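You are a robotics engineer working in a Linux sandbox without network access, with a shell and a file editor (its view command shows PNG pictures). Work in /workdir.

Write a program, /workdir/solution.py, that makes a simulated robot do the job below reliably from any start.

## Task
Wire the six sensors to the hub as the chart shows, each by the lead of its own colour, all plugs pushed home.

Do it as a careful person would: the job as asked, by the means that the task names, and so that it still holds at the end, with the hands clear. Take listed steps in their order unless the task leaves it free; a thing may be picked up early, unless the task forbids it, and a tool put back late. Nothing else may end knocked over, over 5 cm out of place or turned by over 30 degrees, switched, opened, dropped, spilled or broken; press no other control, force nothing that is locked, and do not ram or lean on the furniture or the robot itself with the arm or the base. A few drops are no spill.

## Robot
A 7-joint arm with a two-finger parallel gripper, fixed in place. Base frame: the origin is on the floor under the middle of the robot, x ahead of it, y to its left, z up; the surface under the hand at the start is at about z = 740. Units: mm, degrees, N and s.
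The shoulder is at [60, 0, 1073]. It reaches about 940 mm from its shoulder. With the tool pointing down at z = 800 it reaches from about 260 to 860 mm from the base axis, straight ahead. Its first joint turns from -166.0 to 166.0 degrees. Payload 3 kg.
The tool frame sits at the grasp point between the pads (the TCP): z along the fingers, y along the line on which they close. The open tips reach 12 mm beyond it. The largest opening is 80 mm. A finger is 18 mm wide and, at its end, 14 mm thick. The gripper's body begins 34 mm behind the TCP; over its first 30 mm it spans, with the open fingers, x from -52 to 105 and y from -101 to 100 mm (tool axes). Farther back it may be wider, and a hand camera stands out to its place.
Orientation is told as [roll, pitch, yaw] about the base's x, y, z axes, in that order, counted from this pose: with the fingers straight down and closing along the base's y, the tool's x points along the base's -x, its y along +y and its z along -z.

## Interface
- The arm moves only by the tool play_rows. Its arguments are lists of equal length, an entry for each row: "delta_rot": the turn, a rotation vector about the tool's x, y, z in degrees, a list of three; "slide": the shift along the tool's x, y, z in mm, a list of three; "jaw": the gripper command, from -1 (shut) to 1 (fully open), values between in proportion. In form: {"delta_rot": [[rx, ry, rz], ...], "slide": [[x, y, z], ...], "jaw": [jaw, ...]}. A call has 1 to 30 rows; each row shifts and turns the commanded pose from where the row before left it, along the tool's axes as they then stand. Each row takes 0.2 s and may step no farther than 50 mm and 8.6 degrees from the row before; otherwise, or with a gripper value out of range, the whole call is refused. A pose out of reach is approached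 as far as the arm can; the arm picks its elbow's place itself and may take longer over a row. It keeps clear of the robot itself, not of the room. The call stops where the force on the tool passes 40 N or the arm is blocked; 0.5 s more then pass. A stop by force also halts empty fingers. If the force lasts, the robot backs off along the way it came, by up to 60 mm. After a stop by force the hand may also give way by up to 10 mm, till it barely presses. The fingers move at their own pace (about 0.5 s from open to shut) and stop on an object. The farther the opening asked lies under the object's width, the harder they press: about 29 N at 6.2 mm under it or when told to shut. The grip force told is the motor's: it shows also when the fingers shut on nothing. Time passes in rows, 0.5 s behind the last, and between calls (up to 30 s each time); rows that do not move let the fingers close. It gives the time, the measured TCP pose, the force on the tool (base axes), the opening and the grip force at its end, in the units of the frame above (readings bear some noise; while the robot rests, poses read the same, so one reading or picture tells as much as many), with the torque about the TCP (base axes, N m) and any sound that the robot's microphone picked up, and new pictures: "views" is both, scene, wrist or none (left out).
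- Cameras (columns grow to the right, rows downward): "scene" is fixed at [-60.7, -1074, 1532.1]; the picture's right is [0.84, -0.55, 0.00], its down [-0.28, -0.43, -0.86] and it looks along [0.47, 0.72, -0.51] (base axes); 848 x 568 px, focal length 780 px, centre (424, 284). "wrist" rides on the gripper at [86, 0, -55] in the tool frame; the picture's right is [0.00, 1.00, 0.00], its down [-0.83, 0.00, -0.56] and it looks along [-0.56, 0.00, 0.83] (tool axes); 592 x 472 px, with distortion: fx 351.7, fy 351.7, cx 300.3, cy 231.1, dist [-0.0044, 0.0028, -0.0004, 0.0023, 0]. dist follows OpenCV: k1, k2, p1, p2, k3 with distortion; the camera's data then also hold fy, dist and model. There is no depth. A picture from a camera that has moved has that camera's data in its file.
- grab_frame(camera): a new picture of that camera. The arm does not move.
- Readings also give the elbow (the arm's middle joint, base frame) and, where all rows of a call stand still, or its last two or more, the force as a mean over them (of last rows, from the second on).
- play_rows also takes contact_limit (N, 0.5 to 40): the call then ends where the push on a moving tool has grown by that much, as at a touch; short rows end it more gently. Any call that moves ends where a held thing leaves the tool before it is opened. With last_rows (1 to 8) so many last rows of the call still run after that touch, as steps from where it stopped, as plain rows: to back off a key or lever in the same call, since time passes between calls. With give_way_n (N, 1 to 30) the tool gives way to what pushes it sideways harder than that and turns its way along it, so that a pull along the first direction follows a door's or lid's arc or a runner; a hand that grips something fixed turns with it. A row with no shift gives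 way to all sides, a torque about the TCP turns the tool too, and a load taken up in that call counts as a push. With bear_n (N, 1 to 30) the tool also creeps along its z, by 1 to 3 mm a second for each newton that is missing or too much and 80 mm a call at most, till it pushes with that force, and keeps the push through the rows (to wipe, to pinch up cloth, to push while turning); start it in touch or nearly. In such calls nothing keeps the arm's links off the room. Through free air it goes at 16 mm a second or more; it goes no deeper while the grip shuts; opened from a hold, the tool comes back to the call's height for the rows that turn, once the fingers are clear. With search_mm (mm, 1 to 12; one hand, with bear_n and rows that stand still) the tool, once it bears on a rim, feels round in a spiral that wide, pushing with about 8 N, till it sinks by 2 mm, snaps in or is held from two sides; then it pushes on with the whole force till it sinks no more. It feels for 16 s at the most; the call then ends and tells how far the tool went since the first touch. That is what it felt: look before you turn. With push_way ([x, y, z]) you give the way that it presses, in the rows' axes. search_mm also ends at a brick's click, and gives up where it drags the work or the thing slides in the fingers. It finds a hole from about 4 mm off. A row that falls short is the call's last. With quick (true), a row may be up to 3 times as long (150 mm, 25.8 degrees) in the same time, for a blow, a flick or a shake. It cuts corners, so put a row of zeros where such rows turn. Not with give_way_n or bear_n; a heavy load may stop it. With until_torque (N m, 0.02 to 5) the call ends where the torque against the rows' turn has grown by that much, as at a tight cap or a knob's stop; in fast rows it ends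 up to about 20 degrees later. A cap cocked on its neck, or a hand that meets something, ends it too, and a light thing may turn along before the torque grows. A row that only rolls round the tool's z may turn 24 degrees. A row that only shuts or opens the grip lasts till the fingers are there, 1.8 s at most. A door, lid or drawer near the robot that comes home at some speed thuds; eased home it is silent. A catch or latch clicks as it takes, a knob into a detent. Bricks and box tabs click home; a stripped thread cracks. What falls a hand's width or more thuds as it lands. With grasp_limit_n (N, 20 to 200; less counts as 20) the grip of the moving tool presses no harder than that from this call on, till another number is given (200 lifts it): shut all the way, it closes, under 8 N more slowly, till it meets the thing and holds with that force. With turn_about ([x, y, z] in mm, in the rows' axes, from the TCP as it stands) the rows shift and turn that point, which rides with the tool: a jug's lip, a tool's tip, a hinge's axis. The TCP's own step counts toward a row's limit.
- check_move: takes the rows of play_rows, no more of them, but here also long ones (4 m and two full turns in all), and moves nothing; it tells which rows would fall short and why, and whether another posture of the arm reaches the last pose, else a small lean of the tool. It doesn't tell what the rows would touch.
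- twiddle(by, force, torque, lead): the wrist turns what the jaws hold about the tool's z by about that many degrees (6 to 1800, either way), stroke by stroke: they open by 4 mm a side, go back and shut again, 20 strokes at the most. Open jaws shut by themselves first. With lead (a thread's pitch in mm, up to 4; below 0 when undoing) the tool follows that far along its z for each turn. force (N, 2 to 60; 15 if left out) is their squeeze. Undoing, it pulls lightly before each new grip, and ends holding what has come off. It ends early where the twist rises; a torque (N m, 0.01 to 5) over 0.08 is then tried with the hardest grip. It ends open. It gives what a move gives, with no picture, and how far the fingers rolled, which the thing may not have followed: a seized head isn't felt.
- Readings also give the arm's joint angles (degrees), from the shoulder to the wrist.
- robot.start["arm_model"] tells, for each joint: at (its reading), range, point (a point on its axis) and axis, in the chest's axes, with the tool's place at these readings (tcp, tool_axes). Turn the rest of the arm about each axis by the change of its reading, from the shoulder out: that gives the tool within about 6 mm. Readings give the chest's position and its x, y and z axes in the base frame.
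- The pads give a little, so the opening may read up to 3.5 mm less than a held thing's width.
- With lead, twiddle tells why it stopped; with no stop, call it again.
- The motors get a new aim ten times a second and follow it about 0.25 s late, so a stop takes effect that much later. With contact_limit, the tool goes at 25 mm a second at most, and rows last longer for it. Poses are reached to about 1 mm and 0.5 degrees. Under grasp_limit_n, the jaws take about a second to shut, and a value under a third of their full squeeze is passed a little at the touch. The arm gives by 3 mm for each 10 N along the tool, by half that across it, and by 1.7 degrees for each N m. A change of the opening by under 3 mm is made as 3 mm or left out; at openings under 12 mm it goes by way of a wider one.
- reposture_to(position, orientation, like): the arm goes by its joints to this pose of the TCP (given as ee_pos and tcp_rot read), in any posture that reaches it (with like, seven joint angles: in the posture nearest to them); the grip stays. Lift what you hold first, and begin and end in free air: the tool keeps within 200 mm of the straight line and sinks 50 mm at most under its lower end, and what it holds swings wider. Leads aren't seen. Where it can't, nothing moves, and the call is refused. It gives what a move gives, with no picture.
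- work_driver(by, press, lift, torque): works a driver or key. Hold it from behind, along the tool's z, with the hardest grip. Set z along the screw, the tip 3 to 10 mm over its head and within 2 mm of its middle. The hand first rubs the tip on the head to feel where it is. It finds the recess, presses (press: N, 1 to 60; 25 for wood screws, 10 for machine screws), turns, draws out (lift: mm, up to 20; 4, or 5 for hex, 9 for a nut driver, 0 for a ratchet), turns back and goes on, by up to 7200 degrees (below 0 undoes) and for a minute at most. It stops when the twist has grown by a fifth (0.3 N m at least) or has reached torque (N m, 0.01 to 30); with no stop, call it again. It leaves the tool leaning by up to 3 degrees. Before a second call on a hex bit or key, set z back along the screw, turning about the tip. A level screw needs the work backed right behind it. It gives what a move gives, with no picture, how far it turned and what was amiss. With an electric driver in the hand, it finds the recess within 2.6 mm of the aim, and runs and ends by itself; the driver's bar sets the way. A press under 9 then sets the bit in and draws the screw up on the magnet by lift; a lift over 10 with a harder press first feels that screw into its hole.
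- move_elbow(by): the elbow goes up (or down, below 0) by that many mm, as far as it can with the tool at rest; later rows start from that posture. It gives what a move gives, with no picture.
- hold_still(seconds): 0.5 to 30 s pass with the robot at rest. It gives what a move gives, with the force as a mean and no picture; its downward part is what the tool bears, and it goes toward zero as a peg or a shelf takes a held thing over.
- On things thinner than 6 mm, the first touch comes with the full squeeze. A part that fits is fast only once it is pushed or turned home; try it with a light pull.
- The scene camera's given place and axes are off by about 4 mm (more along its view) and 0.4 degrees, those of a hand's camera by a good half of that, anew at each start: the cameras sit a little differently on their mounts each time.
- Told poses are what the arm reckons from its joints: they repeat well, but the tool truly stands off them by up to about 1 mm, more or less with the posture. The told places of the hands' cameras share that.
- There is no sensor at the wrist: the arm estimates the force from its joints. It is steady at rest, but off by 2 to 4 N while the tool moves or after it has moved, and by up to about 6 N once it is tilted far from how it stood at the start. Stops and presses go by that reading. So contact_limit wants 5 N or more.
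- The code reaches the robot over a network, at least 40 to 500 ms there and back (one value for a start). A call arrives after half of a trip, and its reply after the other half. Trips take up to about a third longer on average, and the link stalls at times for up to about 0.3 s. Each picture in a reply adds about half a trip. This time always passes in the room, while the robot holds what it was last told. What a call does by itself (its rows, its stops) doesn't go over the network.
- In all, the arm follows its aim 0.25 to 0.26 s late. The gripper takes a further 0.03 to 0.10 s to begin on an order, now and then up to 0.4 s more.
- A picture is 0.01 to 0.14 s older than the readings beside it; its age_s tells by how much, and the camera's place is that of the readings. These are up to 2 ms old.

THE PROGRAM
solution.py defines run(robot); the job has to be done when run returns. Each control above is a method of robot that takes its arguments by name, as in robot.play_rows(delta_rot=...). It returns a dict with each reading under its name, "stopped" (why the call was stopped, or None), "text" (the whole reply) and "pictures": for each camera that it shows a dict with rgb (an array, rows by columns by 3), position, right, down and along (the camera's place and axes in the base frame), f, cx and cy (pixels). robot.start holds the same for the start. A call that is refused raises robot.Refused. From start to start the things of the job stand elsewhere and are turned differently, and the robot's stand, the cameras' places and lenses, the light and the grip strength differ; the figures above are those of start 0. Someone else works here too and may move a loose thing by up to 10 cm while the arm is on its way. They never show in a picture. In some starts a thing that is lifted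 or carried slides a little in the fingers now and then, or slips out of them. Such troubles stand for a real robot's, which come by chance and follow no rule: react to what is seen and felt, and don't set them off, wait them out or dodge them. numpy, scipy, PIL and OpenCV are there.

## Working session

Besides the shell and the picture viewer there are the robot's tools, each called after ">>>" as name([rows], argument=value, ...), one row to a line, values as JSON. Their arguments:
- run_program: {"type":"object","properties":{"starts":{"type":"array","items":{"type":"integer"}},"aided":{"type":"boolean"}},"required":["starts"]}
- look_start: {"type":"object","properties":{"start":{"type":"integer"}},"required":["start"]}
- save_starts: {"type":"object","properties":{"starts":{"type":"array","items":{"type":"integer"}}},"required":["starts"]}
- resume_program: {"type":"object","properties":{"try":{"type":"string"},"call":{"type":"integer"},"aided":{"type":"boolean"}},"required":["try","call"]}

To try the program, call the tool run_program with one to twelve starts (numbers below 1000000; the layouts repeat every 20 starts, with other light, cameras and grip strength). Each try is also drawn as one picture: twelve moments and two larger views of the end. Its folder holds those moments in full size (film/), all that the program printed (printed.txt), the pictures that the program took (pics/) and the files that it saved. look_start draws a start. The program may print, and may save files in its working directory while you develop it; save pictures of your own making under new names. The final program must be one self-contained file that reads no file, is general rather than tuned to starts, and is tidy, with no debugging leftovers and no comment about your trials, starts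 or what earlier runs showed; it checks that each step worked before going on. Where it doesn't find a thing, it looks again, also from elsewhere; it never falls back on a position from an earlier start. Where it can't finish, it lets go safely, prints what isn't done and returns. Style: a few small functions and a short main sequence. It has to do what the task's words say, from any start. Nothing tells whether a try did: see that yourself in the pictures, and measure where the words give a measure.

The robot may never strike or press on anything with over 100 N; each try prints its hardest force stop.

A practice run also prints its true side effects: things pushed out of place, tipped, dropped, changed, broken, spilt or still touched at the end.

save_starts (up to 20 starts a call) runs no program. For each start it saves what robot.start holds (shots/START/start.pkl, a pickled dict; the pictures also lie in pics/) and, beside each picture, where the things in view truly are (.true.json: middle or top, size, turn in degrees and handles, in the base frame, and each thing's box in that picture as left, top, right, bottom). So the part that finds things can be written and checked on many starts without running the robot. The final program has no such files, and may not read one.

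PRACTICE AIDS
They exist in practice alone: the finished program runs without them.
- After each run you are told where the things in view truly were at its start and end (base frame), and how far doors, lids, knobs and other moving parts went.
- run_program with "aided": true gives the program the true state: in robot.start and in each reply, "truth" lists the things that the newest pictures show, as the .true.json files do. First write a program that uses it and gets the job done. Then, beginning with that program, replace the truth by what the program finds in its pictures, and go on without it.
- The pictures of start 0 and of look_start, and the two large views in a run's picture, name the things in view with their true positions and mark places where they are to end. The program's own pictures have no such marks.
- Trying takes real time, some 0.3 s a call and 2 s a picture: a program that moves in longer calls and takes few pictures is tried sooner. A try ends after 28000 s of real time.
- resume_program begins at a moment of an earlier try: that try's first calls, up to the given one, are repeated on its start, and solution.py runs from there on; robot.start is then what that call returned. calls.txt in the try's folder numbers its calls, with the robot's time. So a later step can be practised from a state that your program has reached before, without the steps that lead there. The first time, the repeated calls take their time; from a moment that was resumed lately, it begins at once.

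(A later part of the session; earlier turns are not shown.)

```bash
cd /workdir && cat src/d_plugs.py
```

```text
# ---------------------------------------------------------------- plugs and cables

class Plug(NamedTuple):
    colour: str
    middle: np.ndarray
    heading: float
    pitch: float = 0.0
    quality: float = 0.0

    @property
    def axis(self):
        return direction(self.heading, self.pitch)

    @property
    def frame(self):
        return turn("ZY", [self.heading, -self.pitch])

    @property
    def hull(self):
        ring = 8.3 * direction(90, np.arange(0, 360, 30)) @ self.frame.T
        return (self.at([BARREL_REAR - 1, PLUG_SEAT])[:, None] + ring).reshape(-1, 3)

    def at(self, lengths):
        return self.middle + np.multiply.outer(lengths, self.axis)

    def distance(self, points, first=PLUG_TAIL, last=PLUG_SEAT):
        """From the points to a stretch of the plug's axis."""
        return np.linalg.norm(points - self.at(np.clip((points - self.middle) @ self.axis, first, last)), axis=-1)

    def carried(self, start, end):
        """Where the plug gets to as the hand takes it from one pose to another."""
        rotation = axes_of(end) @ axes_of(start).T
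        axis = rotation @ self.axis
        return self._replace(middle=end[:3] + rotation @ (self.middle - start[:3]),
                             heading=heading_of(axis), pitch=np.degrees(np.arcsin(axis[2])))

    def squared(self, pose):
        """The plug as fingers that shut on it at this pose leave it: midway between them and along their pads."""
        point, across = self.at((pose[:3] - self.middle) @ self.axis), direction(pose[3] + 90)
        skew = wrap(2 * (self.heading - pose[3])) / 2
        return self.carried(np.r_[point, skew, 0, 0], np.r_[point + across * ((pose[:3] - point) @ across), 0, 0, 0])

    def nudged(self, by):
        """The plug moved by (ahead, left, up, heading, pitch)."""
        return self._replace(middle=self.middle + self.frame @ by[:3],
                             heading=self.heading + by[3], pitch=self.pitch + by[4])


def seated_plug(colour, y, proud=0.0):
    return Plug(colour, np.array([-PLUG_SEAT - proud, y, SOCKET_Z]), 0.0)


def outline(plug, eye):
    """Points on the edge of the coloured barrel as seen from the eye, and the edge's tangents."""
    axis, sight = plug.axis, eye - plug.at(BARREL_REAR)
    near = sight - axis * (sight @ axis)
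    rim = np.arccos(min(1, PLUG_RADIUS / np.linalg.norm(near)))
    near /= np.linalg.norm(near)
    side = np.cross(axis, near)
    shoulder = np.linspace(rim + 0.2, 2.4, 5)
    angles = np.r_[[rim] * 8, np.radians(np.linspace(6, 66, 6)), shoulder if sight @ axis < 0 else np.pi - shoulder]
    lengths = np.tile(np.r_[np.linspace(-14, 4, 8), [BARREL_FRONT] * 6, [BARREL_REAR] * 5], 2)
    angles = np.r_[angles, -angles][:, None]
    points = plug.at(lengths) + PLUG_RADIUS * (np.cos(angles) * near + np.sin(angles) * side)
    return points, np.where(np.abs(angles) == rim, axis, np.cos(angles) * side - np.sin(angles) * near)


def find_edges(view, image, plug, reach):
    """For each outline point: the nearby pixel where the colour ends, the normal there, and a weight."""
    points, tangents = outline(plug, view.eye)
    pixels = view.project(points)
    normals = (view.project(points + 0.1 * tangents) - pixels)[:, ::-1] * [1, -1]
    outward = np.sum(normals * (pixels - pixels.mean(0)), 1, keepdims=True)
    normals *= np.copysign(1, outward) / (np.linalg.norm(normals, axis=1, keepdims=True) + 1e-9)
    steps = np.linspace(-1, 1, 41)
    tried = pixels + np.multiply.outer(steps * (1 + reach * view.scale(plug.middle)), normals)
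    drop = sample(image, tried - 1.2 * normals) - sample(image, tried + 1.2 * normals)
    best = np.argmax(drop * (1 - 0.5 * steps[:, None] ** 2), 0), np.arange(len(pixels))
    level = np.median(sample(image, (pixels + pixels.mean(0)) / 2))
    return tried[best], normals, np.clip(drop[best] / (0.07 * level + 3) - 0.6, 0, 1)


def fit_plug(views, guess, slack, reaches=(3, 2, 1.2, 0.7)):
    """Fits the barrel's outline to the pictures. `slack` is how far off the guess may be, as in Plug.nudged."""
    images = [view.contrast(guess.colour, view.project(guess.at(np.arange(-13, 4)))) for view in views]
    change = np.zeros(5)

    def gaps(x):
        plug = guess.nudged(x)
        return np.concatenate([np.sum((view.project(outline(plug, view.eye)[0]) - pixels) * normals, 1)
                               for view, (pixels, normals, _) in zip(views, edges)])

    for reach in reaches:
        edges = [find_edges(view, image, guess.nudged(change), reach) for view, image in zip(views, images)]
        weights = np.concatenate([weight for _, _, weight in edges])
        change = least_squares(lambda x: np.r_[np.arcsinh(gaps(x)) * weights, 1.5 * x / slack], change, max_nfev=8).x
    return guess.nudged(change)._replace(quality=np.mean(weights * (np.abs(gaps(change)) < 1.3)))


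def barrel_ends(view, plug, shifts):
    """For a plug seen from behind, and each shift of it: how clearly its barrel's rear and front rims show."""
    body = np.log(8 + view.contrast(plug.colour, view.project(plug.at([BARREL_REAR]))))
    tint = view.smooth @ np.float32(CONTRAST.get(plug.colour, CONTRAST["blue"])) / (view.smooth.sum(2) + 30)
    body, tint = (2 * body, 30 * tint) if plug.colour == "white" else (body, np.log(np.clip(tint, 0.05, 0.25)))
    for image, length, angles in ((body, BARREL_REAR, np.r_[-55:10:8, 175:240:8]), (tint, BARREL_FRONT, np.r_[40:141:6])):
        centres = (plug.at(length) + shifts @ plug.frame.T)[:, None]
        inside, outside = (sample(image, view.project(centres + (PLUG_RADIUS + off) * direction(90, angles) @ plug.frame.T))
                           for off in (-0.5, 0.5))
        yield np.tanh(inside - outside).mean(1)


def votes(view, colour, middles, axes):
    """The probes' votes for plugs with these middles and axes; they sum to 1 for a plug in plain view."""
    middles, axes = middles[..., None, :], axes[..., None, :]
    sides = np.cross(axes, view.eye - middles)
    sides /= np.linalg.norm(sides, axis=-1, keepdims=True) + 1e-9
    points = middles + PROBES[:, :1] * axes + PROBES[:, 1:2] * sides + PROBES[:, 2:3] * np.cross(sides, axes)
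    return view.evidence(colour, points) * PROBES[:, 3] / np.abs(PROBES[:, 3]).sum()


def likeness(views, colour, middles, axes):
    """The views' mean vote. Bare bench where the plug should be counts double."""
    cast = np.array([votes(view, colour, middles, axes) for view in views])
    return (cast + np.minimum(cast, 0) * (PROBES[:, 3] > 0)).sum(-1).mean(0)


def gainsaid(view, plug):
    """Whether the picture shows that the plug is not there."""
    return np.minimum(votes(view, plug.colour, plug.middle, plug.axis), 0).sum() < -0.33


def plug_near(views, colour, core):
    """The likeliest plug whose barrel is about here; from a single view, one that lies flat."""
    solid = len(views) > 1
    ways = grid(np.arange(-180, 180, 6), np.arange(-60, 61, 10) if solid else [0])
    shifts = grid(*[np.arange(-4.5, 5, 1.5)] * 2, np.arange(-4.5, 5, 1.5) if solid else [0])
    axes = direction(*ways.T)
    for _ in range(3):
        buried = np.maximum(-core[2] - np.minimum(31 * axes[:, 2], -21 * axes[:, 2]), 0)
        way = np.argmax(likeness(views, colour, core + 5 * axes, axes) - np.abs(ways[:, 1]) / 600 - buried / 20)
        scores = likeness(views, colour, core + shifts + 5 * axes[way], axes[way])
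        core = core + shifts[np.argmax(scores - np.linalg.norm(shifts, axis=1) / 500)]
    plug = Plug(colour, core + 5 * axes[way], *ways[way])
    return fit_plug(views, plug, [4, 4, 4, 15, 15] if solid else [4, 4, 0.3, 15, 1]) if scores.max() > 0.3 else plug


def blank_out(views, plug):
    """Keeps a known plug from being found again, or its metal from being taken for white."""
    for view, colour in product(views, (plug.colour, "white")):
        view.blank(view.signs[colour], plug.hull)


def find_plugs(views, colour, points):
    """The plugs among these points of one colour."""
    around, plugs, doubtful = 4.5 * direction(np.arange(0, 360, 30)), [], []

    def rating(plug):
        return (2 * likeness(views, colour, plug.middle, plug.axis) + plug.quality) / 3

    def accept(plug):
        plugs.append(plug._replace(heading=wrap(plug.heading), quality=rating(plug)))
        blank_out(views, plug)

    for _ in range(8):
        bulk = np.mean([view.evidence(colour, points[:, None] + around).mean(1) for view in views], 0)
        points = points[np.argsort(-bulk)[:np.sum(bulk > 0.4)]]
        if not len(points):
            break
        apart = np.linalg.norm(points - points[0], axis=1)
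        plug, points = plug_near(views, colour, points[:40][apart[:40] < 12].mean(0)), points[apart > 8]
        (accept if rating(plug) > 0.8 else doubtful.append)(plug)
    for plug in sorted(doubtful, key=rating, reverse=True):
        if rating(plug) > 0.5:
            accept(plug)
    return plugs


def distinct(plugs):
    """The plugs, best seen first, without second sightings."""
    kept = []
    for plug in sorted(plugs, key=lambda plug: -plug.quality):
        if all(other.distance(plug.middle) > 10 for other in kept):
            kept.append(plug)
    return kept


def loose_plugs(views, colour):
    bench = grid(np.arange(-400, -5, 2), np.arange(-560, 561, 2), [PLUG_RADIUS])
    plugs = []
    for view in views:
        near = bench[np.abs(bench[:, 1] - 1.15 * view.eye[1]) < 215]
        plugs += find_plugs([view], colour, near[view.evidence(colour, near) > 0.5])
    return distinct(plugs)


def trace_cable(plug, points):
    """Follows the cable from the plug's tail through the points of its colour, 5 mm a step."""
    path, way, misses = [plug.at(PLUG_TAIL)], -plug.axis, 0
    while len(path) < 34 and misses < 5:
        ahead = path[-1] + 5 * way
        near = points[np.linalg.norm((points - ahead) * [1, 1, 0.6], axis=1) < 5]
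        misses = 0 if len(near) else misses + 1
        pull = near.mean(0) - ahead if len(near) else np.zeros(3)
        path.append(np.maximum(ahead + pull - way * (pull @ way), [-np.inf, -np.inf, CABLE_RADIUS]))
        way = way + (path[-1] - path[-2]) / 5
        way /= np.linalg.norm(way)
    return np.array(path[:len(path) - misses])


class Site(NamedTuple):
    """A plug, its cable's course, and points of the other cables and plugs around it."""
    plug: Plug
    cable: np.ndarray
    other_cables: np.ndarray
    other_plugs: np.ndarray


def matter_in(views, centre):
    """The points round a spot that two views give each colour, and those of the bench that they leave unseen."""
    span = np.arange(-170, 171, 2.0)
    space = grid(centre[0] + span[centre[0] + span < -4], centre[1] + span, np.arange(CABLE_RADIUS, 66, 2.5))
    for view in views:
        pixels = view.project(space)
        space = space[(sample(np.max(list(view.masks.values()), 0), pixels) > 0) | ~view.shows(pixels)]
    bench = grid(centre[0] + 1.4 * span[::3], centre[1] + 1.4 * span[::3], [2 * CABLE_RADIUS])
    seen = (sum(view.shows(view.project(bench)) for view in views) > 1) & (np.abs(bench - centre).max(1) < span[-1])
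    matter = {colour: space[sum(view.evidence(colour, space) for view in views) > 1.9] for colour in COLOURS}
    return matter, bench[~seen & (bench[:, 0] < 0)]


def site_in(views, guess, centre, seated):
    matter, unseen = matter_in(views, centre)
    for plug in seated:
        blank_out(views, plug)
    plugs = [plug for colour in COLOURS for plug in find_plugs(views, colour, matter[colour])]
    plugs.sort(key=lambda plug: (plug.colour != guess.colour, guess.distance(plug.middle)))
    if not plugs or plugs[0].colour != guess.colour or guess.distance(plugs[0].middle) > 55:
        raise Setback(f"the {guess.colour} plug is not where it was seen")
    plug, cable = plugs[0], trace_cable(plugs[0], matter[guess.colour])
    own, squash = matter[plug.colour], np.array([1, 1, 0.45])
    off_cable = cKDTree(cable * squash).query(own * squash)[0] > 6
    off_plug = cKDTree(plug.at(np.arange(-22, 22, 2)) * squash).query(own * squash)[0] > 11
    matter[plug.colour] = own[off_cable & off_plug]
    for shiny in plugs:
        matter["white"] = matter["white"][shiny.distance(matter["white"], BARREL_FRONT, 20) > 11]
    others = [other.at(np.arange(-14, 20, 4)) for other in plugs[1:] + seated]
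    return Site(plug, cable, np.vstack([*matter.values(), unseen]), np.reshape(others, (-1, 3)))


def inspect(hand, guess, seated, variant):
    """Looks at a plug from three sides."""
    centre = np.minimum(guess.at(-30), [-60, np.inf, 0])
    swing = (0, 20, -20)[variant % 3]
    stands = ((110, 190, swing - 55, 0), (150, 135, swing, 16), (110, 190, swing + 55, 0))
    return site_in([hand.look_at(centre, *stand) for stand in stands], guess, centre, seated)
```

```bash
cd /workdir && cat src/b_rig.py src/c_chart.py; cat dev/mk.sh dev/lg.sh dev/tail_log.py dev/show.py dev/ed.py; ls runs | tail -15
```

```text
# ---------------------------------------------------------------- the rig and the chart

def sensor_blobs(view):
    """(place along the rig, place on the bench) for each patch that may be a sensor's housing."""
    blobs = []
    for colour in HUES:
        mask = cv2.morphologyEx(view.masks[colour], cv2.MORPH_CLOSE, disc(9))
        _, _, stats, middles = cv2.connectedComponentsWithStats(cv2.morphologyEx(mask, cv2.MORPH_OPEN, disc(9)))
        for area, middle in zip(stats[1:, cv2.CC_STAT_AREA], middles[1:]):
            spot = view.place(middle, SOCKET_Z)
            if 900 < area / view.scale(spot) ** 2 < 9000:
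                blobs.append((SENSOR_Y[colour], spot[:2]))
    return blobs


def row_of_sensors(blobs):
    """The rig's rough origin and heading, if four housings stand in a row at their spacing."""
    best = {}
    for (y1, spot1), (y2, spot2) in combinations(blobs, 2):
        if y1 * y2 < 0 and abs(np.linalg.norm(spot1 - spot2) / abs(y1 - y2) - 1) < 0.1:
            along = (spot1 - spot2) / (y1 - y2)
            row = {y: spot for y, spot in blobs if np.linalg.norm(spot1 + along * (y - y1) - spot) < 25}
            best = max(best, row, key=len)
    if len(best) < 4:
        return None
    along, middle = np.polyfit(list(best), list(best.values()), 1)
    heading = wrap(heading_of(along) - 90)
    return np.r_[middle, 0] - 18 * direction(heading), heading


def find_socket(view, y, slack):
    """The pixel of the empty socket near this place along the rig, or None."""
    steps = np.arange(-13 - slack, 13.1 + slack, 0.25)
    pixels = view.project(grid([0], y + steps, SOCKET_Z + steps)).reshape(len(steps), len(steps), 2)
    radius = np.hypot(*np.mgrid[-52:53, -52:53]) / 4
    target = cv2.GaussianBlur(np.float32((radius > 9.5) | (np.abs(radius - 4.75) < 1.25)), (0, 0), 2.5)
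    match = cv2.matchTemplate(sample(view.rgb.max(2).astype(np.float32), pixels), target, cv2.TM_CCOEFF_NORMED)
    _, score, _, (column, row) = cv2.minMaxLoc(match)
    whole = view.shows(pixels[row + 14:row + 91:38, column + 14:column + 91:38]).all()
    return pixels[row + 52, column + 52] if score > 0.65 and whole else None


def align_frame(hand, views, places, slack):
    """Fits the work frame and the camera's seat to the sockets. Tells how many sockets agree."""
    sights = [(view, y, pixel) for view, y in product(views, places)
              if (pixel := find_socket(view, y, slack)) is not None]
    if len(sights) < 4:
        return 0

    def misfit(x):
        for view in views:
            view.remount(x[4:])
        errors = [view.project(x[:3] + turn("z", x[3]) @ [0, y, SOCKET_Z]) - pixel for view, y, pixel in sights]
        return np.r_[np.ravel(errors), x[2] / 20, x[4:7] / 4, x[7:] / 0.5]

    fit = least_squares(misfit, least_squares(misfit, np.zeros(10), loss="soft_l1").x, loss="cauchy")
    hand.move_frame(fit.x[:3], fit.x[3])
    hand.mount = fit.x[4:]
    errors = np.linalg.norm(fit.fun[:-7].reshape(-1, 2), axis=1)
    return len({y for (_, y, _), error in zip(sights, errors) if error < 3})


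def measure_rig(hand):
    """From a rough work frame to an exact one. Tells whether all twelve sockets were found."""
    if align_frame(hand, [hand.look_at((0, 0), 330, 380, lean=15)], SENSOR_Y.values(), 38) < 5:
        return False
    stands = ((270, 25, 20), (215, -25, -5), (60, 0, 25), (-60, 30, -5), (-215, 10, 25), (-270, -35, 5))
    views = [hand.look_at((0, y), 130 + 1.5 * lean, 185 - 2.2 * lean, heading, lean) for y, heading, lean in stands]
    return align_frame(hand, views, [*SENSOR_Y.values(), *PORT_Y.values()], 14) == 12


def find_rig(hand):
    """Puts the work frame on the rig, looking all round for it if need be."""
    views = [View(picture, hand) for picture in hand.reply["pictures"].values()]
    for bearing in (20, 60, -20, -60, 0, 40, 100, -100, None):
        guess = row_of_sensors([blob for view in views for blob in sensor_blobs(view)])
        if guess:
            hand.move_frame(*guess)
            if measure_rig(hand):
                return
            views = []
        if bearing is not None:
            outward = direction(bearing) @ hand.frame
            spot = (SHOULDER - hand.origin) @ hand.frame + 330 * outward
            views.append(hand.look_at(spot, 0, 460, heading_of(outward), 5))
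            views.append(View(hand.robot.grab_frame(camera="scene")["pictures"]["scene"], hand))
    raise Setback("the rig was not found")


def number_boxes(grey):
    """The outlines of the chart's six dark boxes, which stand evenly in a column; or None."""
    dark = np.uint8(cv2.GaussianBlur(grey, (0, 0), 0.8) < 0.55 * cv2.dilate(cv2.blur(grey, (5, 5)), disc(41)))
    _, gaps, stats, _ = cv2.connectedComponentsWithStats(1 - cv2.morphologyEx(dark, cv2.MORPH_CLOSE, np.ones((1, 13))))
    solid = np.uint8((gaps == 0) | (stats[gaps, cv2.CC_STAT_AREA] < 400))
    outlines, _ = cv2.findContours(cv2.morphologyEx(solid, cv2.MORPH_OPEN, np.ones((11, 5))),
                                   cv2.RETR_LIST, cv2.CHAIN_APPROX_NONE)
    boxes = []
    for outline in outlines:
        middle, sides, _ = cv2.minAreaRect(outline)
        area = cv2.contourArea(outline)
        if 250 < area < 4000 and area > 0.65 * np.prod(sides) and 1.3 < max(sides) / min(sides) < 2.6:
            boxes.append((middle[1], middle[0], cv2.convexHull(outline)))
    for column in combinations(sorted(boxes, key=lambda box: box[:2])[:16], 6):
        steps = np.diff([box[:2] for box in column], axis=0)
        if np.abs(np.diff(steps, axis=0)).max() < 0.15 * steps[:, 0].min():
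            return [box[2] for box in column]
    return None


def glyph(ink):
    """A figure brought to a standard place, size and strength."""
    moments = cv2.moments(ink)
    mass = moments["m00"] + 1e-9
    size = np.sqrt(moments["mu02"] / mass) / 7
    to_ink = [[size, 0, moments["m10"] / mass - 12 * size], [0, size, moments["m01"] / mass - 16 * size]]
    shape = cv2.warpAffine(ink, np.array(to_ink), (25, 33), flags=cv2.INTER_LINEAR | cv2.WARP_INVERSE_MAP)
    shape = cv2.GaussianBlur(shape, (0, 0), 1).ravel() - shape.mean()
    return shape / (np.linalg.norm(shape) + 1e-9)


def drawn_digit(port):
    ink = np.zeros((70, 50), np.float32)
    cv2.polylines(ink, [np.int32(np.reshape(DIGIT_STROKES[port], (-1, 2)) * 2.5 + 10)], False, 1, 9)
    return glyph(cv2.GaussianBlur(ink, (0, 0), 2))


def chart_in(view):
    """The hub port for each colour, if the whole chart can be read in this picture; or None."""
    grey = view.rgb.max(2)
    boxes = number_boxes(grey)
    if boxes is None:
        return None
    shapes = [cv2.moments(box) for box in boxes]
    middles = np.array([(shape["m10"] / shape["m00"], shape["m01"] / shape["m00"]) for shape in shapes])
    figures, colours = [], []
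    for shape, middle, down in zip(shapes, middles, -np.gradient(middles, axis=0)):
        slope = (shape["mu11"] - shape["mu02"] * down[0] / down[1]) / shape["mu20"]
        right = -np.array([1, slope]) * np.sqrt(12 * shape["mu20"] / shape["m00"]) / BOX_WIDTH
        rows, columns = np.mgrid[-30:31, -30:31] / 100
        patch = sample(np.float32(grey), middle + rows[..., None] * down + columns[..., None] * right)
        figures.append(glyph(np.maximum(patch - (0.65 * patch.min() + 0.35 * patch.max()), 0)))
        line = middle + rows[..., None] * down + (columns[..., None] - 1.2) * right
        shares = {colour: sample(view.masks[colour], line).mean() for colour in HUES}
        colours.append(max(shares, key=shares.get) if max(shares.values()) > 0.03 else "white")
    likeness = np.array(figures) @ np.array([drawn_digit(port) for port in PORT_Y]).T
    rows, ports = linear_sum_assignment(likeness, maximize=True)
    if len(set(colours)) < 6 or likeness[rows, ports].min() < 0.7:
        return None
    return {colour: int(port) + 1 for colour, port in zip(colours, ports)}


def read_chart(hand):
    for y, back, height in ((-70, 130, 320), (0, 170, 380), (-150, 110, 300), (40, 120, 320), (-220, 150, 360)):
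        if chart := chart_in(hand.look_at((0, y), back, height, lean=26)):
            return chart
    raise Setback("the chart could not be read")


#!/bin/bash
cd /workdir
if [ "$1" = final ]; then cat src/*.py > solution.py; else cat src/*.py dev/tail_log.py > solution.py; fi
python3 -m py_compile solution.py && wc -l solution.py; rm -rf __pycache__
#!/bin/bash
# compact log: drops surveys and uneventful moves
d=$(ls -d /workdir/runs/*_start$1 | tail -1); [[ $1 == *_* ]] && d=/workdir/runs/$1
grep -v "SURVEY\|dict_keys\|  took" $d/log.txt | awk '!(/play goal/ && / w 2[0-9.]+   elb/)' | sed -E 's/ dt[0-9.]+//; s/ +/ /g; s/\[ /[/g; s/ \]/]/g; s/\. / /g; s/play goal //; s/ t[0-9]+\]/]/; s/F changed by as much as was asked;?/LIM/; s/Trying again: //' | cut -c1-${2:-170}


# ======== development logging
import pickle, time, traceback, functools
np.set_printoptions(precision=1, suppress=True, linewidth=200)
_LOG = open("log.txt", "w"); _S = dict(n=0, hand=None, v=0, truth=None)
def _log(*a):
    print(f"[{_S['n']} t{_S['hand'].reply['t']:.0f}]" if _S['hand'] else '', *a, file=_LOG, flush=True)
def _pl(p):
    return f"{p.colour}{p.middle} h{p.heading:.1f} p{p.pitch:.1f} q{p.quality:.2f}"
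def _true(p):
    h = _S['hand']; T = _S['truth'] or []
    c = [((np.array(t['centre']) - h.origin) @ h.frame, t) for t in T if t['name'] == p.colour + ' plug']
    if not c: return ''
    m, t = min(c, key=lambda x: np.linalg.norm(x[0] - p.middle))
    return f" TRUE d{m - p.middle} h{(t.get('yaw', 0) - np.degrees(np.arctan2(h.frame[1, 0], h.frame[0, 0]))) % 180 - 90:.0f} t{t.get('tilt')}"
def _wrap(name, after=None, before=None, owner=None):
    f = getattr(owner, name) if owner else globals().get(name)
    if f is None: return
    def g(*a, **k):
        if before: before(*a, **k)
        t = time.process_time(); r = f(*a, **k)
        _S['dt'] = time.process_time() - t
        if after: after(r, *a, **k)
        return r
    setattr(owner, name, g) if owner else globals().__setitem__(name, g)
def _played(r, h, path, options):
    _S['n'] += 1; _S['hand'] = h; R = h.reply
    if _S['n'] == 1: _log(R.keys(), time.strftime('%X'))
    if R.get('truth'): _S['truth'] = R['truth']
    if R['stopped'] or R.get('heard') or np.linalg.norm(R['contact_force']) > 7 or 'contact_limit' in options or 'out of reach' in R['text'] or abs(R['joint angles'][4]) > 80 or np.abs(h.measured() - path[-1]).max() > 3.5:
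        _log('    play goal', path[-1], 'off', h.measured() - path[-1], 'F', np.array(R['contact_force']) @ h.frame, 'w', h.width, (R['stopped'] or '')[11:75].replace('the force on the tool','F'), R.get('heard') or '', 'elb', round(R['elbow'][2]), 'SHORT' if 'out of reach' in R['text'] else '', R['joint angles'] if abs(R['joint angles'][4]) > 80 or 'out of reach' in R['text'] else '')
def _viewed(r, v, *a, **k):
    v.id = _S['v']; _S['v'] += 1
    d = dict(v.__dict__); d['rgb'] = cv2.imencode('.png', v.rgb)[1]; d['call'] = _S['n']; d['truth'] = _S['truth']
    if _S['hand']: d['pose'] = _S['hand'].measured(); d['origin'] = _S['hand'].origin; d['frame'] = _S['hand'].frame
    pickle.dump(d, _VF); _VF.flush()
_VF = open('views.pkl', 'wb')
_wrap('_play', _played, owner=Hand)
_wrap('__init__', _viewed, owner=View)
_wrap('find_rig', lambda r, h: _log('rig', h.origin, np.degrees(np.arctan2(h.frame[1, 0], h.frame[0, 0])).round(2), 'mount', h.mount))
_wrap('chart_in', lambda r, v: _log('chart v', v.id, r))
_wrap('survey', lambda r, *a: _log(f"SURVEY v{_S['v']-1} dt{_S['dt']:.1f}", ' '.join(f"{p.colour[0]}{y}({p.middle[0]:.0f},{p.middle[1]:.0f},{p.heading:.0f})" for p, y in r[0])))
_wrap('next_job', lambda r, *a: _log(f"JOB dt{_S['dt']:.1f}", _pl(r[0]), '->', r[1]))
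_wrap('site_in', lambda r, vs, *a: _log(f"  site v{vs[0].id} dt{_S['dt']:.1f}", _pl(r.plug), _true(r.plug), len(r.cable), len(r.other_cables), len(r.other_plugs)))
_wrap('best_grip', lambda r, *a: _log(f"  grip dt{_S['dt']:.1f} cost{r.cost:.1f}", r.pose, round(r.opening), r.for_plugging, r.landing))
_wrap('take', lambda r, h, *a: _log(f"  took v{_S['v']-1} w", h.width))
_wrap('plug_in_fingers', lambda r, h, v, e: _log(f"  held v{v.id} dt{_S['dt']:.1f}", _pl(r), 'exp d', e.middle - r.middle, f"h{e.heading:.1f} p{e.pitch:.1f}", _true(r), 'w', h.width))
_wrap('plug_in', lambda r, h, p, y: _log('  HOME', p.colour, y))
_wrap('lay_down', lambda r, h, p, *a: _log('  LAID', p.colour, h.pose))
_wrap('seated_plugs', lambda r, *a: _log(f"SEATS v{_S['v']-1}", ' '.join(f"{p.colour[0]}{y}:{-16-p.middle[0]:.1f}" + (f"(q{p.quality:.2f})" if p.quality < .85 else '') for y, p in sorted(r.items()))))
_wrap('start_in_hole', lambda r, h, home, d: r is home or _log('  SEARCH', (r - home)[1:3], (h.measured() - home)[0].round(1)))
_wrap('untwist', lambda r, h: _log('UNTWIST', h.reply['joint angles']), owner=Hand)
_wrap('push_home', lambda r, h, p, y: _log('  PUSHED', p.colour, y))
_print = print
def print(*a, **k):
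    if 'file' not in k: _log('>>', *a)
    if 'file' in k or not str(a[0]).startswith('seat'): _print(*a, **k)
_run = run
def run(robot):
    try: _run(robot)
    except Exception: _log(traceback.format_exc()); raise
from lib import *
# usage: show.py start:id,id,... ...
ims=[]
for a in sys.argv[1:]:
    s,ids=a.split(':'); ids=[int(i) for i in ids.split(',')]; V=views(s,ids)
    for i in ids:
        im=np.ascontiguousarray(V[i].rgb[::-1,::-1,::-1]); cv2.putText(im,f'{s}:{i}',(5,20),0,.7,(255,0,255),2); ims.append(im)
im=tile(ims,min(3,len(ims)) if len(ims) not in (4,8,12) else 4)
k=1500/max(1500,im.shape[1]); cv2.imwrite('/workdir/v/a.png',cv2.resize(im,None,fx=k,fy=k,interpolation=cv2.INTER_AREA))
import glob
def rep(a,b):
    hits=[f for f in glob.glob('/workdir/src/*.py') if a in open(f).read()]
    assert len(hits)==1 and open(hits[0]).read().count(a)==1,(hits,a)
    s=open(hits[0]).read(); open(hits[0],'w').write(s.replace(a,b))

def between(a,b,new):
    hits=[f for f in glob.glob('/workdir/src/*.py') if a in open(f).read()]
    assert len(hits)==1,(hits,a)
    f=hits[0]; s=open(f).read(); i=s.index(a); j=s.index(b,i) if b else len(s); open(f,'w').write(s[:i]+new+s[j:])
010_start16
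011_start16
012_start16
013_start12
013_start14
013_start16
013_start18
013_start19
013_start22
013_start30
013_start33
013_start37
013_start4
013_start7
013_start9
```

```bash
cd /workdir && cat dev/lib.py dev/t13.py; ls runs/013_start4 runs/013_start4/film; dev/lg.sh 4 160 | head -90
```

```text
import glob,pickle,time,sys,json
exec(''.join(open(f).read() for f in sorted(glob.glob('/workdir/src/*.py'))))
np.set_printoptions(precision=1,suppress=True,linewidth=170)
def mkview(d):
    v=View.__new__(View); v.__dict__.update(d); v.maps={}; [v.__dict__.pop(k,None) for k in ('masks','signs','smooth')]; return v
BGR=dict(blue=(255,80,0),green=(0,200,0),red=(0,0,255),yellow=(0,255,255),white=(255,255,255),orange=(0,128,255))
def maskim(v):
    im=v.rgb[:,:,::-1]//4
    for c,m in v.masks.items(): im[m>0]=BGR[c]
    return im
def draw(v,plugs,k=1):
    im=cv2.resize(v.rgb[:,:,::-1].copy(),None,fx=k,fy=k,interpolation=cv2.INTER_CUBIC)
    P=lambda X:np.round((v.project(X)+.5)*k-.5).astype(int)
    for p in plugs:
        for q in P(outline(p,v.eye)[0]): cv2.circle(im,tuple(q),0 if k<2 else 1,(255,0,255),-1)
        a,b=P(p.at([0,26.])); cv2.line(im,tuple(a),tuple(b),(0,0,0),1)
    return im
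def tile(ims,n):
    ims=list(ims)+[ims[0]*0]*(-len(ims)%n); return np.vstack([np.hstack(ims[i:i+n]) for i in range(0,len(ims),n)])
def rundir(s):
    s=str(s)
    return sorted(glob.glob(f'/workdir/runs/*_start{s}' if '_' not in s else f'/workdir/runs/{s}'))[-1]
def views(s,ids=None):
    out={}
    with open(rundir(s)+'/views.pkl','rb') as f:
        while 1:
            try: d=pickle.load(f)
            except Exception: break
            if ids is None or d['id'] in ids:
                d['rgb']=cv2.imdecode(d['rgb'],1); out[d['id']]=mkview(d)
    return out
# replans logged sites:  t13.py RUN_startS [min logged cost]
from lib import *
import re
def sites(r):
    L=open(rundir(r)+'/log.txt').read()
    for m in re.finditer(r'JOB dt\S+ (\w+)\[(.*?)\] h(\S+).*\n(?:.*play.*\n)*.*site v(\d+).*\n.*grip dt\S+ cost(\S+) (.*)',L):
        g=Plug(m[1],np.array(m[2].split(),float),float(m[3])); st={}
        for x in re.finditer(r'HOME (\w+) (\S+)',L[:m.start()]): st[int(x[2])]=seated_plug(x[1],int(x[2]))
        yield g,int(m[4]),float(m[5]),re.sub(' +',' ',m[6]),list(st.values())
def fake(v):
    h=Hand.__new__(Hand); h.origin,h.frame,h.pose=v.origin,v.frame,v.pose; return h
if __name__=='__main__':
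  r=sys.argv[1]
  for g,i,cost,rest,st in sites(r):
    if cost<float(sys.argv[2]): continue
    vs=list(views(r,range(i,i+3)).values()); t=time.time()
    s=site_in(vs,g,np.minimum(g.at(-30),[-60,np.inf,0]),st); t1=time.time(); b=best_grip(fake(vs[0]),s,Counter())
    print(i,g.colour,cost,rest,'|',round(b.cost,1),re.sub(' +',' ',f'{b.pose} {b.opening:.0f} {b.for_plugging} {b.landing}'),len(s.cable),len(s.other_cables),f'{t1-t:.1f} {time.time()-t1:.1f}')
runs/013_start4:
calls.txt
film
film.png
log.txt
pics
printed.txt
solution.py
views.pkl

runs/013_start4/film:
00_0s.png
01_37s.png
02_84s.png
03_123s.png
04_188s.png
05_316s.png
06_440s.png
07_677s.png
08_796s.png
09_935s.png
10_1150s.png
11_1324s.png
[7] rig [633.7 322.3 740.6] 45.03 mount [1.8 1.8 -3 0 -0 -0.]
[8] chart v 9 {'orange': 5, 'white': 3, 'yellow': 6, 'red': 1, 'green': 4, 'blue': 2}
[11] JOB red[-48.9 39.8 7.4] h17.0 p-0.0 q0.98 -> 95
[14] site v13 red[-50.3 39.6 7.9] h16.8 p-0.4 q0.96 TRUE d[-2 -0.4 -1.5] h17 t90 29 3473 18
[14] grip cost1.0 [-56.5 37.7 15.2 16.8 18.6 0.] 28 True [7.7 2.3 1.5]
[20] held v17 red[-46.5 94.8 41.9] h-0.1 p2.5 q0.89 exp d [-0 0.3 -0.7] h-0.1 p-0.2 TRUE d[-2.3 0.2 -0.4] h-0 t91 w 14.1
[23] [-14.9 95.3 48.4 -0 16.3 0.] off [-6.7 0.1 -0 0.1 -0.2 0.] F [-24.8 -0.3 8.3] w 14.1 snap elb 1284 
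[24] HOME red 95
[29] JOB blue[-96.8 186.9 7.4] h-14.7 p-0.0 q0.98 -> 57
[32] site v21 blue[-97.4 186.5 7.8] h-14.5 p-0.6 q0.97 TRUE d[-1.6 -0.2 -1.4] h-14 t90 31 7661 45
[32] grip cost0.7 [-103.6 188.1 15.2 -14.5 18.4 0.] 28 True [0 0 1.5]
[38] held v25 blue[-46.3 56.3 42.] h-0.3 p2.2 q0.88 exp d [0 0.6 0.4] h-0.3 p-0.0 TRUE d[-1.8 -0.2 -0.5] h-0 t91 w 13.8
[41] [-15.6 57.6 50 0 16.6 0.] off [-6.6 -0.1 0.2 0.2 -0.2 0.] F [-20 -0.9 5.3] w 13.8 snap elb 1281 
[42] HOME blue 57
[47] JOB green[-49 364.3 7.4] h-27.8 p-0.0 q0.96 -> 255
[50] site v29 green[-50.3 364.3 7.8] h-27.7 p-1.5 q0.97 TRUE d[-1.9 0.1 -1.4] h-28 t90 27 3044 36
[50] grip cost1.0 [-56 366.9 15.2 -17.7 17.5 0.] 31 True [0 0 1.5]
[52] [-56 366.9 15.2 -17.7 17.5 0.] off [-0.5 0.7 0.7 0.2 0.2 0.1] F [-1.1 -2.5 0.9] w 31.2 elb 1267 
[56] held v33 green[-46.1 254.8 42.] h0.1 p2.1 q0.81 exp d [-0 0.3 -0.4] h0.1 p-0.1 TRUE d[-0.4 -0.7 -0.6] h1 t92 w 13.9
[59] [-15.7 255.3 48.6 0 17 0.] off [-7.7 0.2 0 0 -0.4 -0.1] F [-24.1 -1.5 8.3] w 13.9 snap elb 1281 
[60] HOME green 255
[65] JOB red[-67.5 106 7.4] h5.4 p-0.0 q0.97 -> 175
[68] site v37 red[-68.7 105.6 8.1] h3.2 p-1.2 q0.93 TRUE d[-2 0.1 -0.6] h3 t90 28 6886 36
[68] grip cost5.8 [-77.9 105 15.2 3.2 17.8 0.] 28 True [-1.8 31.9 18.]
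[74] held v41 red[-45.8 174.3 42.6] h-0.2 p2.8 q0.88 exp d [0 -0 -0.5] h-0.2 p0.0 TRUE d[-0 -0.1 -1.2] h-1 t92 w 13.8
[76] [-30.8 175 48.8 -0 16.4 0.] off [-2 0.8 0.2 0 -0 0.1] F [-8.5 -0.4 2.7] w 13.8 elb 1290 
[78] [-35.8 175.1 48.8 -0 16.5 0.] off [5.6 0.3 2.2 -0.1 -0.7 0.5] F [-7.5 -3.7 -0.7] w 13.9 elb 1290 
[78] SEARCH [0.4 2.2] -4.9
[79] [-17.9 175.4 51 -0 16.4 0.] off [-6.2 0.2 -1.9 0.2 -1.5 0.6] F [-2.1 -0.5 -1.3] w 13.8 row 13: LIM t snap elb 1286 
[80] HOME red 175
[85] JOB orange[-30.7 -249 7.4] h19.4 p-0.0 q0.96 -> -335
[88] site v45 orange[-32.1 -249 7.8] h19.3 p-0.5 q0.96 28 3115 54
[88] grip cost9.4 [-41.9 -252.4 15.6 19.3 23.5 0.] 28 True [-6.9 -14.4 18.]
[94] held v49 orange[-45.9 -335.6 42.2] h0.2 p6.0 q0.62 exp d [-0 -0 -0.] h0.2 p-0.0 w 13.7
[97] [-18.1 -335 50.1 -0 17.9 0.] off [-6.6 -0.4 0.4 0.2 -0.1 0.2] F [-22.2 8.6 6.5] w 13.9 snap elb 1151 
[98] HOME orange -335
[103] JOB white[-108.2 -49.6 7.4] h25.0 p-0.0 q0.99 -> 19
[106] site v53 white[-109.3 -49.2 7.9] h25.0 p-0.6 q0.98 TRUE d[-1.8 0 -1.5] h25 t90 27 4296 81
[106] grip cost0.2 [-115.1 -51.9 15.2 25 18.4 0.] 28 True [0 0 1.5]
[112] held v57 white[-46.5 18.9 41.3] h0.1 p1.0 q0.72 exp d [-0 0.3 0.1] h0.1 p-0.1 TRUE d[-2.2 -0.2 -0.9] h-0 t90 w 13.9
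[115] [-15.2 19.3 50.3 0 17.9 0.] off [-6.7 0.1 0.3 0 -0.5 -0.1] F [-23.5 2.9 4.8] w 13.9 snap elb 1276 
[116] HOME white 19
[121] JOB orange[-52.9 -187.3 7.4] h19.9 p-0.0 q0.98 -> -57
[124] site v61 orange[-54 -187.3 7.9] h19.1 p-0.9 q0.97 27 3406 72
[124] grip cost2.3 [-60 -189.4 15.2 19.1 18.1 0.] 28 True [15.1 5.2 1.5]
[130] held v65 orange[-46.1 -57 41.7] h0.1 p3.4 q0.92 exp d [-0 0.3 0.1] h0.1 p0.2 w 13.9
[134] [-32.9 -56.7 50.3 0 15.6 0.] off [11.1 -0.2 1 0.6 -1.3 0.7] F [-1.2 -0.1 -0.4] w 13.9 row 3: it sank and bears again, or is held from two sides; the c sna
[134] SEARCH [-0.2 1.] 0.6
[135] [-14.9 -56.9 51.3 -0 15.6 0.] off [-6.8 0.4 -0.4 -0.1 -0.6 0.2] F [-23.2 4.3 6.] w 13.9 elb 1266 
[136] HOME orange -57
[141] JOB white[-78 -110.2 7.4] h-7.6 p0.0 q0.87 -> -255
[144] site v69 white[-79.3 -110.3 8.] h-7.4 p-0.7 q0.50 TRUE d[-2.1 0.3 -0.5] h-7 t90 27 4844 108
[144] grip cost15.2 [-140.2 -100.2 13.9 -14.5 6 0.] 16 False [0 0 1.5]
[146] [-140.2 -100.2 13.9 -14.5 6 0.] off [-0.2 0.4 -0.1 -0.2 -0.1 -0.1] F [1.2 -2.1 2.5] w 16.1 elb 1280 
[149] [-123.3 -174 78 0 5.9 0.] off [0.1 -0.4 0 -0 -0 0.] F [-1.3 1.7 -1.3] w 3.3 elb 1289 
[150] [-132.2 -174 17.9 0 5.9 0.] off [0.3 -0.1 -0 -0 -0 0.] F [0.9 -1.6 -0.3] w 3.3 elb 1257 
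[152] LAID white [-141.1 -174.1 103.2 -0 5.9 0.]
[155] JOB green[-72.2 316.5 7.4] h46.6 p-0.0 q0.96 -> -19
[158] site v76 green[-73.9 316.1 7.3] h46.7 p-0.8 q0.97 TRUE d[-1.6 -0.4 0.1] h47 t90 31 5263 72
[158] grip cost3.4 [-78.7 311.6 15.2 36.7 18.2 0.] 31 True [2.3 15.8 18.]
[160] [-78.7 311.6 15.2 36.7 18.2 0.] off [0.2 0.3 0.3 -0.1 -0.1 0.1] F [-0 -1.1 0.9] w 31.3 elb 1248 [-78.6, -45.6, 141.6, 120.6, 89.0, 27.9, -88.8]
[161] [-78.7 311.7 15.3 36.7 18.1 0.] off [-0 0.2 -0.9 -0.1 -0 0.1] F [-0.3 -1.7 0.4] w 13.9 elb 1247 [-78.7, -45.7, 141.6, 120.5, 89.2, 27.9, -89.0]
[163] [-62.5 -19 83 0 18.9 0.] off [-0.1 -0.5 0.5 0 0.2 -0.2] F [1.5 -1.1 -0.5] w 13.9 elb 1256 [-100.6, -46.0, 127.1, 119.4, 82.7, 35.6, -75.7]
[164] [-52.5 -19 49 0 18.9 0.] off [-0 0.8 -0.3 0.1 0.2 -0.2] F [0.1 -1.1 -1.8] w 13.9 elb 1230 [-103.6, -51.1, 130.7, 115.6, 87.1, 35.3, -77.5]
[164] held v80 green[-46 -18.5 41.5] h0.1 p0.7 q0.83 exp d [-0 0.3 0.3] h0.1 p0.2 TRUE d[0 0.4 -0.1] h1 t92 w 13.9
[165] [-38.4 -18.7 49.3 0 18.4 0.] off [-0.2 -0.1 0.1 0 0.3 0.1] F [-1 0 -1.5] w 13.9 elb 1223 [-104.2, -52.5, 130.6, 112.9, 85.3, 36.6, -74.7]
[166] [-27.9 -18.7 49.3 0 18.4 0.] off [-1.8 -0.1 -0.4 0 -0.2 0.2] F [-8.5 0.7 -2.9] w 13.9 elb 1217 [-104.5, -53.7, 130.4, 111.0, 84.0, 37.4, -72.7]
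[167] [-32.9 -18.7 49.3 0 18.4 0.] off [0.5 -0.1 -0.3 -0.1 -0.1 0.1] F [-1.6 -1.6 -2.9] w 13.9 elb 1218 [-104.3, -53.4, 130.4, 111.6, 84.3, 37.2, -73.2]
[168] [-32.8 -18.7 49.2 -0 18.4 0.] off [8.6 -0.3 -0.4 0.3 -0.1 0.4] F [-0.7 -1 -1.4] w 13.8 row 3: it sank and bears again, or is held from two sides; the c sn
[168] SEARCH [-0.4 -0.5] -1.7
[169] [-15 -19 48.8 0 18.4 0.] off [-8.9 -0.2 0.1 0.2 -0.3 0.2] F [-29.3 5.9 5.9] w 13.8 elb 1212 [-104.8, -54.7, 130.2, 109.7, 83.6, 38.2, -72.0]
[170] [-24.2 -19 48.8 0 18.4 0.] off [0.1 -0.1 -0.1 0.2 0.1 -0.1] F [0.5 -0.6 -1.4] w 13.8 elb 1213 [-104.6, -54.5, 130.3, 110.0, 84.4, 37.6, -72.7]
[170] HOME green -19
[175] JOB blue[-73.1 253.2 7.4] h40.9 p-0.0 q0.97 -> 335
[177] [-147.9 233.5 105.8 0 16 0.] off [0.2 0 -0.5 -0.1 -0.1 -0.3] F [1.1 -0.6 1.] w 79.5 elb 1297 [-51.7, -39.1, 113.7, 140.8, 81.3, 28.2, -48.7]
[178] site v84 blue[-74.6 253 7.3] h39.9 p-1.9 q0.97 TRUE d[-1 0.4 0.1] h41 t90 30 5078 81
[178] grip cost15.3 [-121.2 212.4 13.9 43.6 6 0.] 16 False [0 0 1.5]
[180] [-121.2 212.4 13.9 43.6 6 0.] off [-0.6 -0.2 1 0.1 0 0.1] F [-0.3 0.6 0.1] w 15.8 elb 1244 
[183] [-163.1 251.1 78 -0 5.9 0.] off [0.4 0.5 0.1 0 0.1 -0.3] F [0.9 -2.2 -0.6] w 3.1 elb 1279 
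[184] [-172.1 251.1 17.9 -0 5.9 0.] off [0.3 0.5 -0.1 0 0.1 -0.3] F [-0.2 -0.9 -0.7] w 3.1 elb 1244 [-59.6, -49.0, 125.6, 136.0, 83.8, 34.5, -46.2]
[186] LAID blue [-180.7 251.3 103.1 0 6 -0.1]
[189] JOB blue[-105.9 258.9 7.4] h13.7 p-0.0 q0.96 -> 335
[192] site v91 blue[-106.7 259.8 7.7] h14.3 p-0.3 q0.98 TRUE d[-1.4 -0.7 -0.3] h14 t90 33 4789 72
[192] grip cost0.4 [-113 258.2 15.3 14.3 18.7 0.] 28 True [0 0 1.5]
[195] [-113.1 258.3 15.5 14.3 18.7 -0.1] off [-0.2 0 0.4 -0 -0.1 -0.1] F [-0 -2.5 0.3] w 13.9 elb 1267 [12.0, 40.5, 30.6, 127.1, -94.6, 11.4, 66.8]
[198] held v95 blue[-46.3 334.6 41.7] h-0.1 p2.5 q0.84 exp d [-0 0 0.] h-0.1 p0.3 TRUE d[-0.9 -0.6 -0.2] h-0 t90 w 13.9
[201] [-15.1 335 50.4 -0 16.7 0.] off [-7 1.1 0.1 0.1 -0 -0.1] F [-25.7 -2 4.4] w 13.9 snap elb 1248 
[202] HOME blue 335
[207] JOB white[-95.3 -128.8 7.4] h60.8 p-0.0 q0.82 -> -255
[210] site v99 white[-96.7 -129.4 8.1] h60.6 p-1.7 q0.85 TRUE d[-1 -1.1 -0.7] h59 t89 7 4697 99
```

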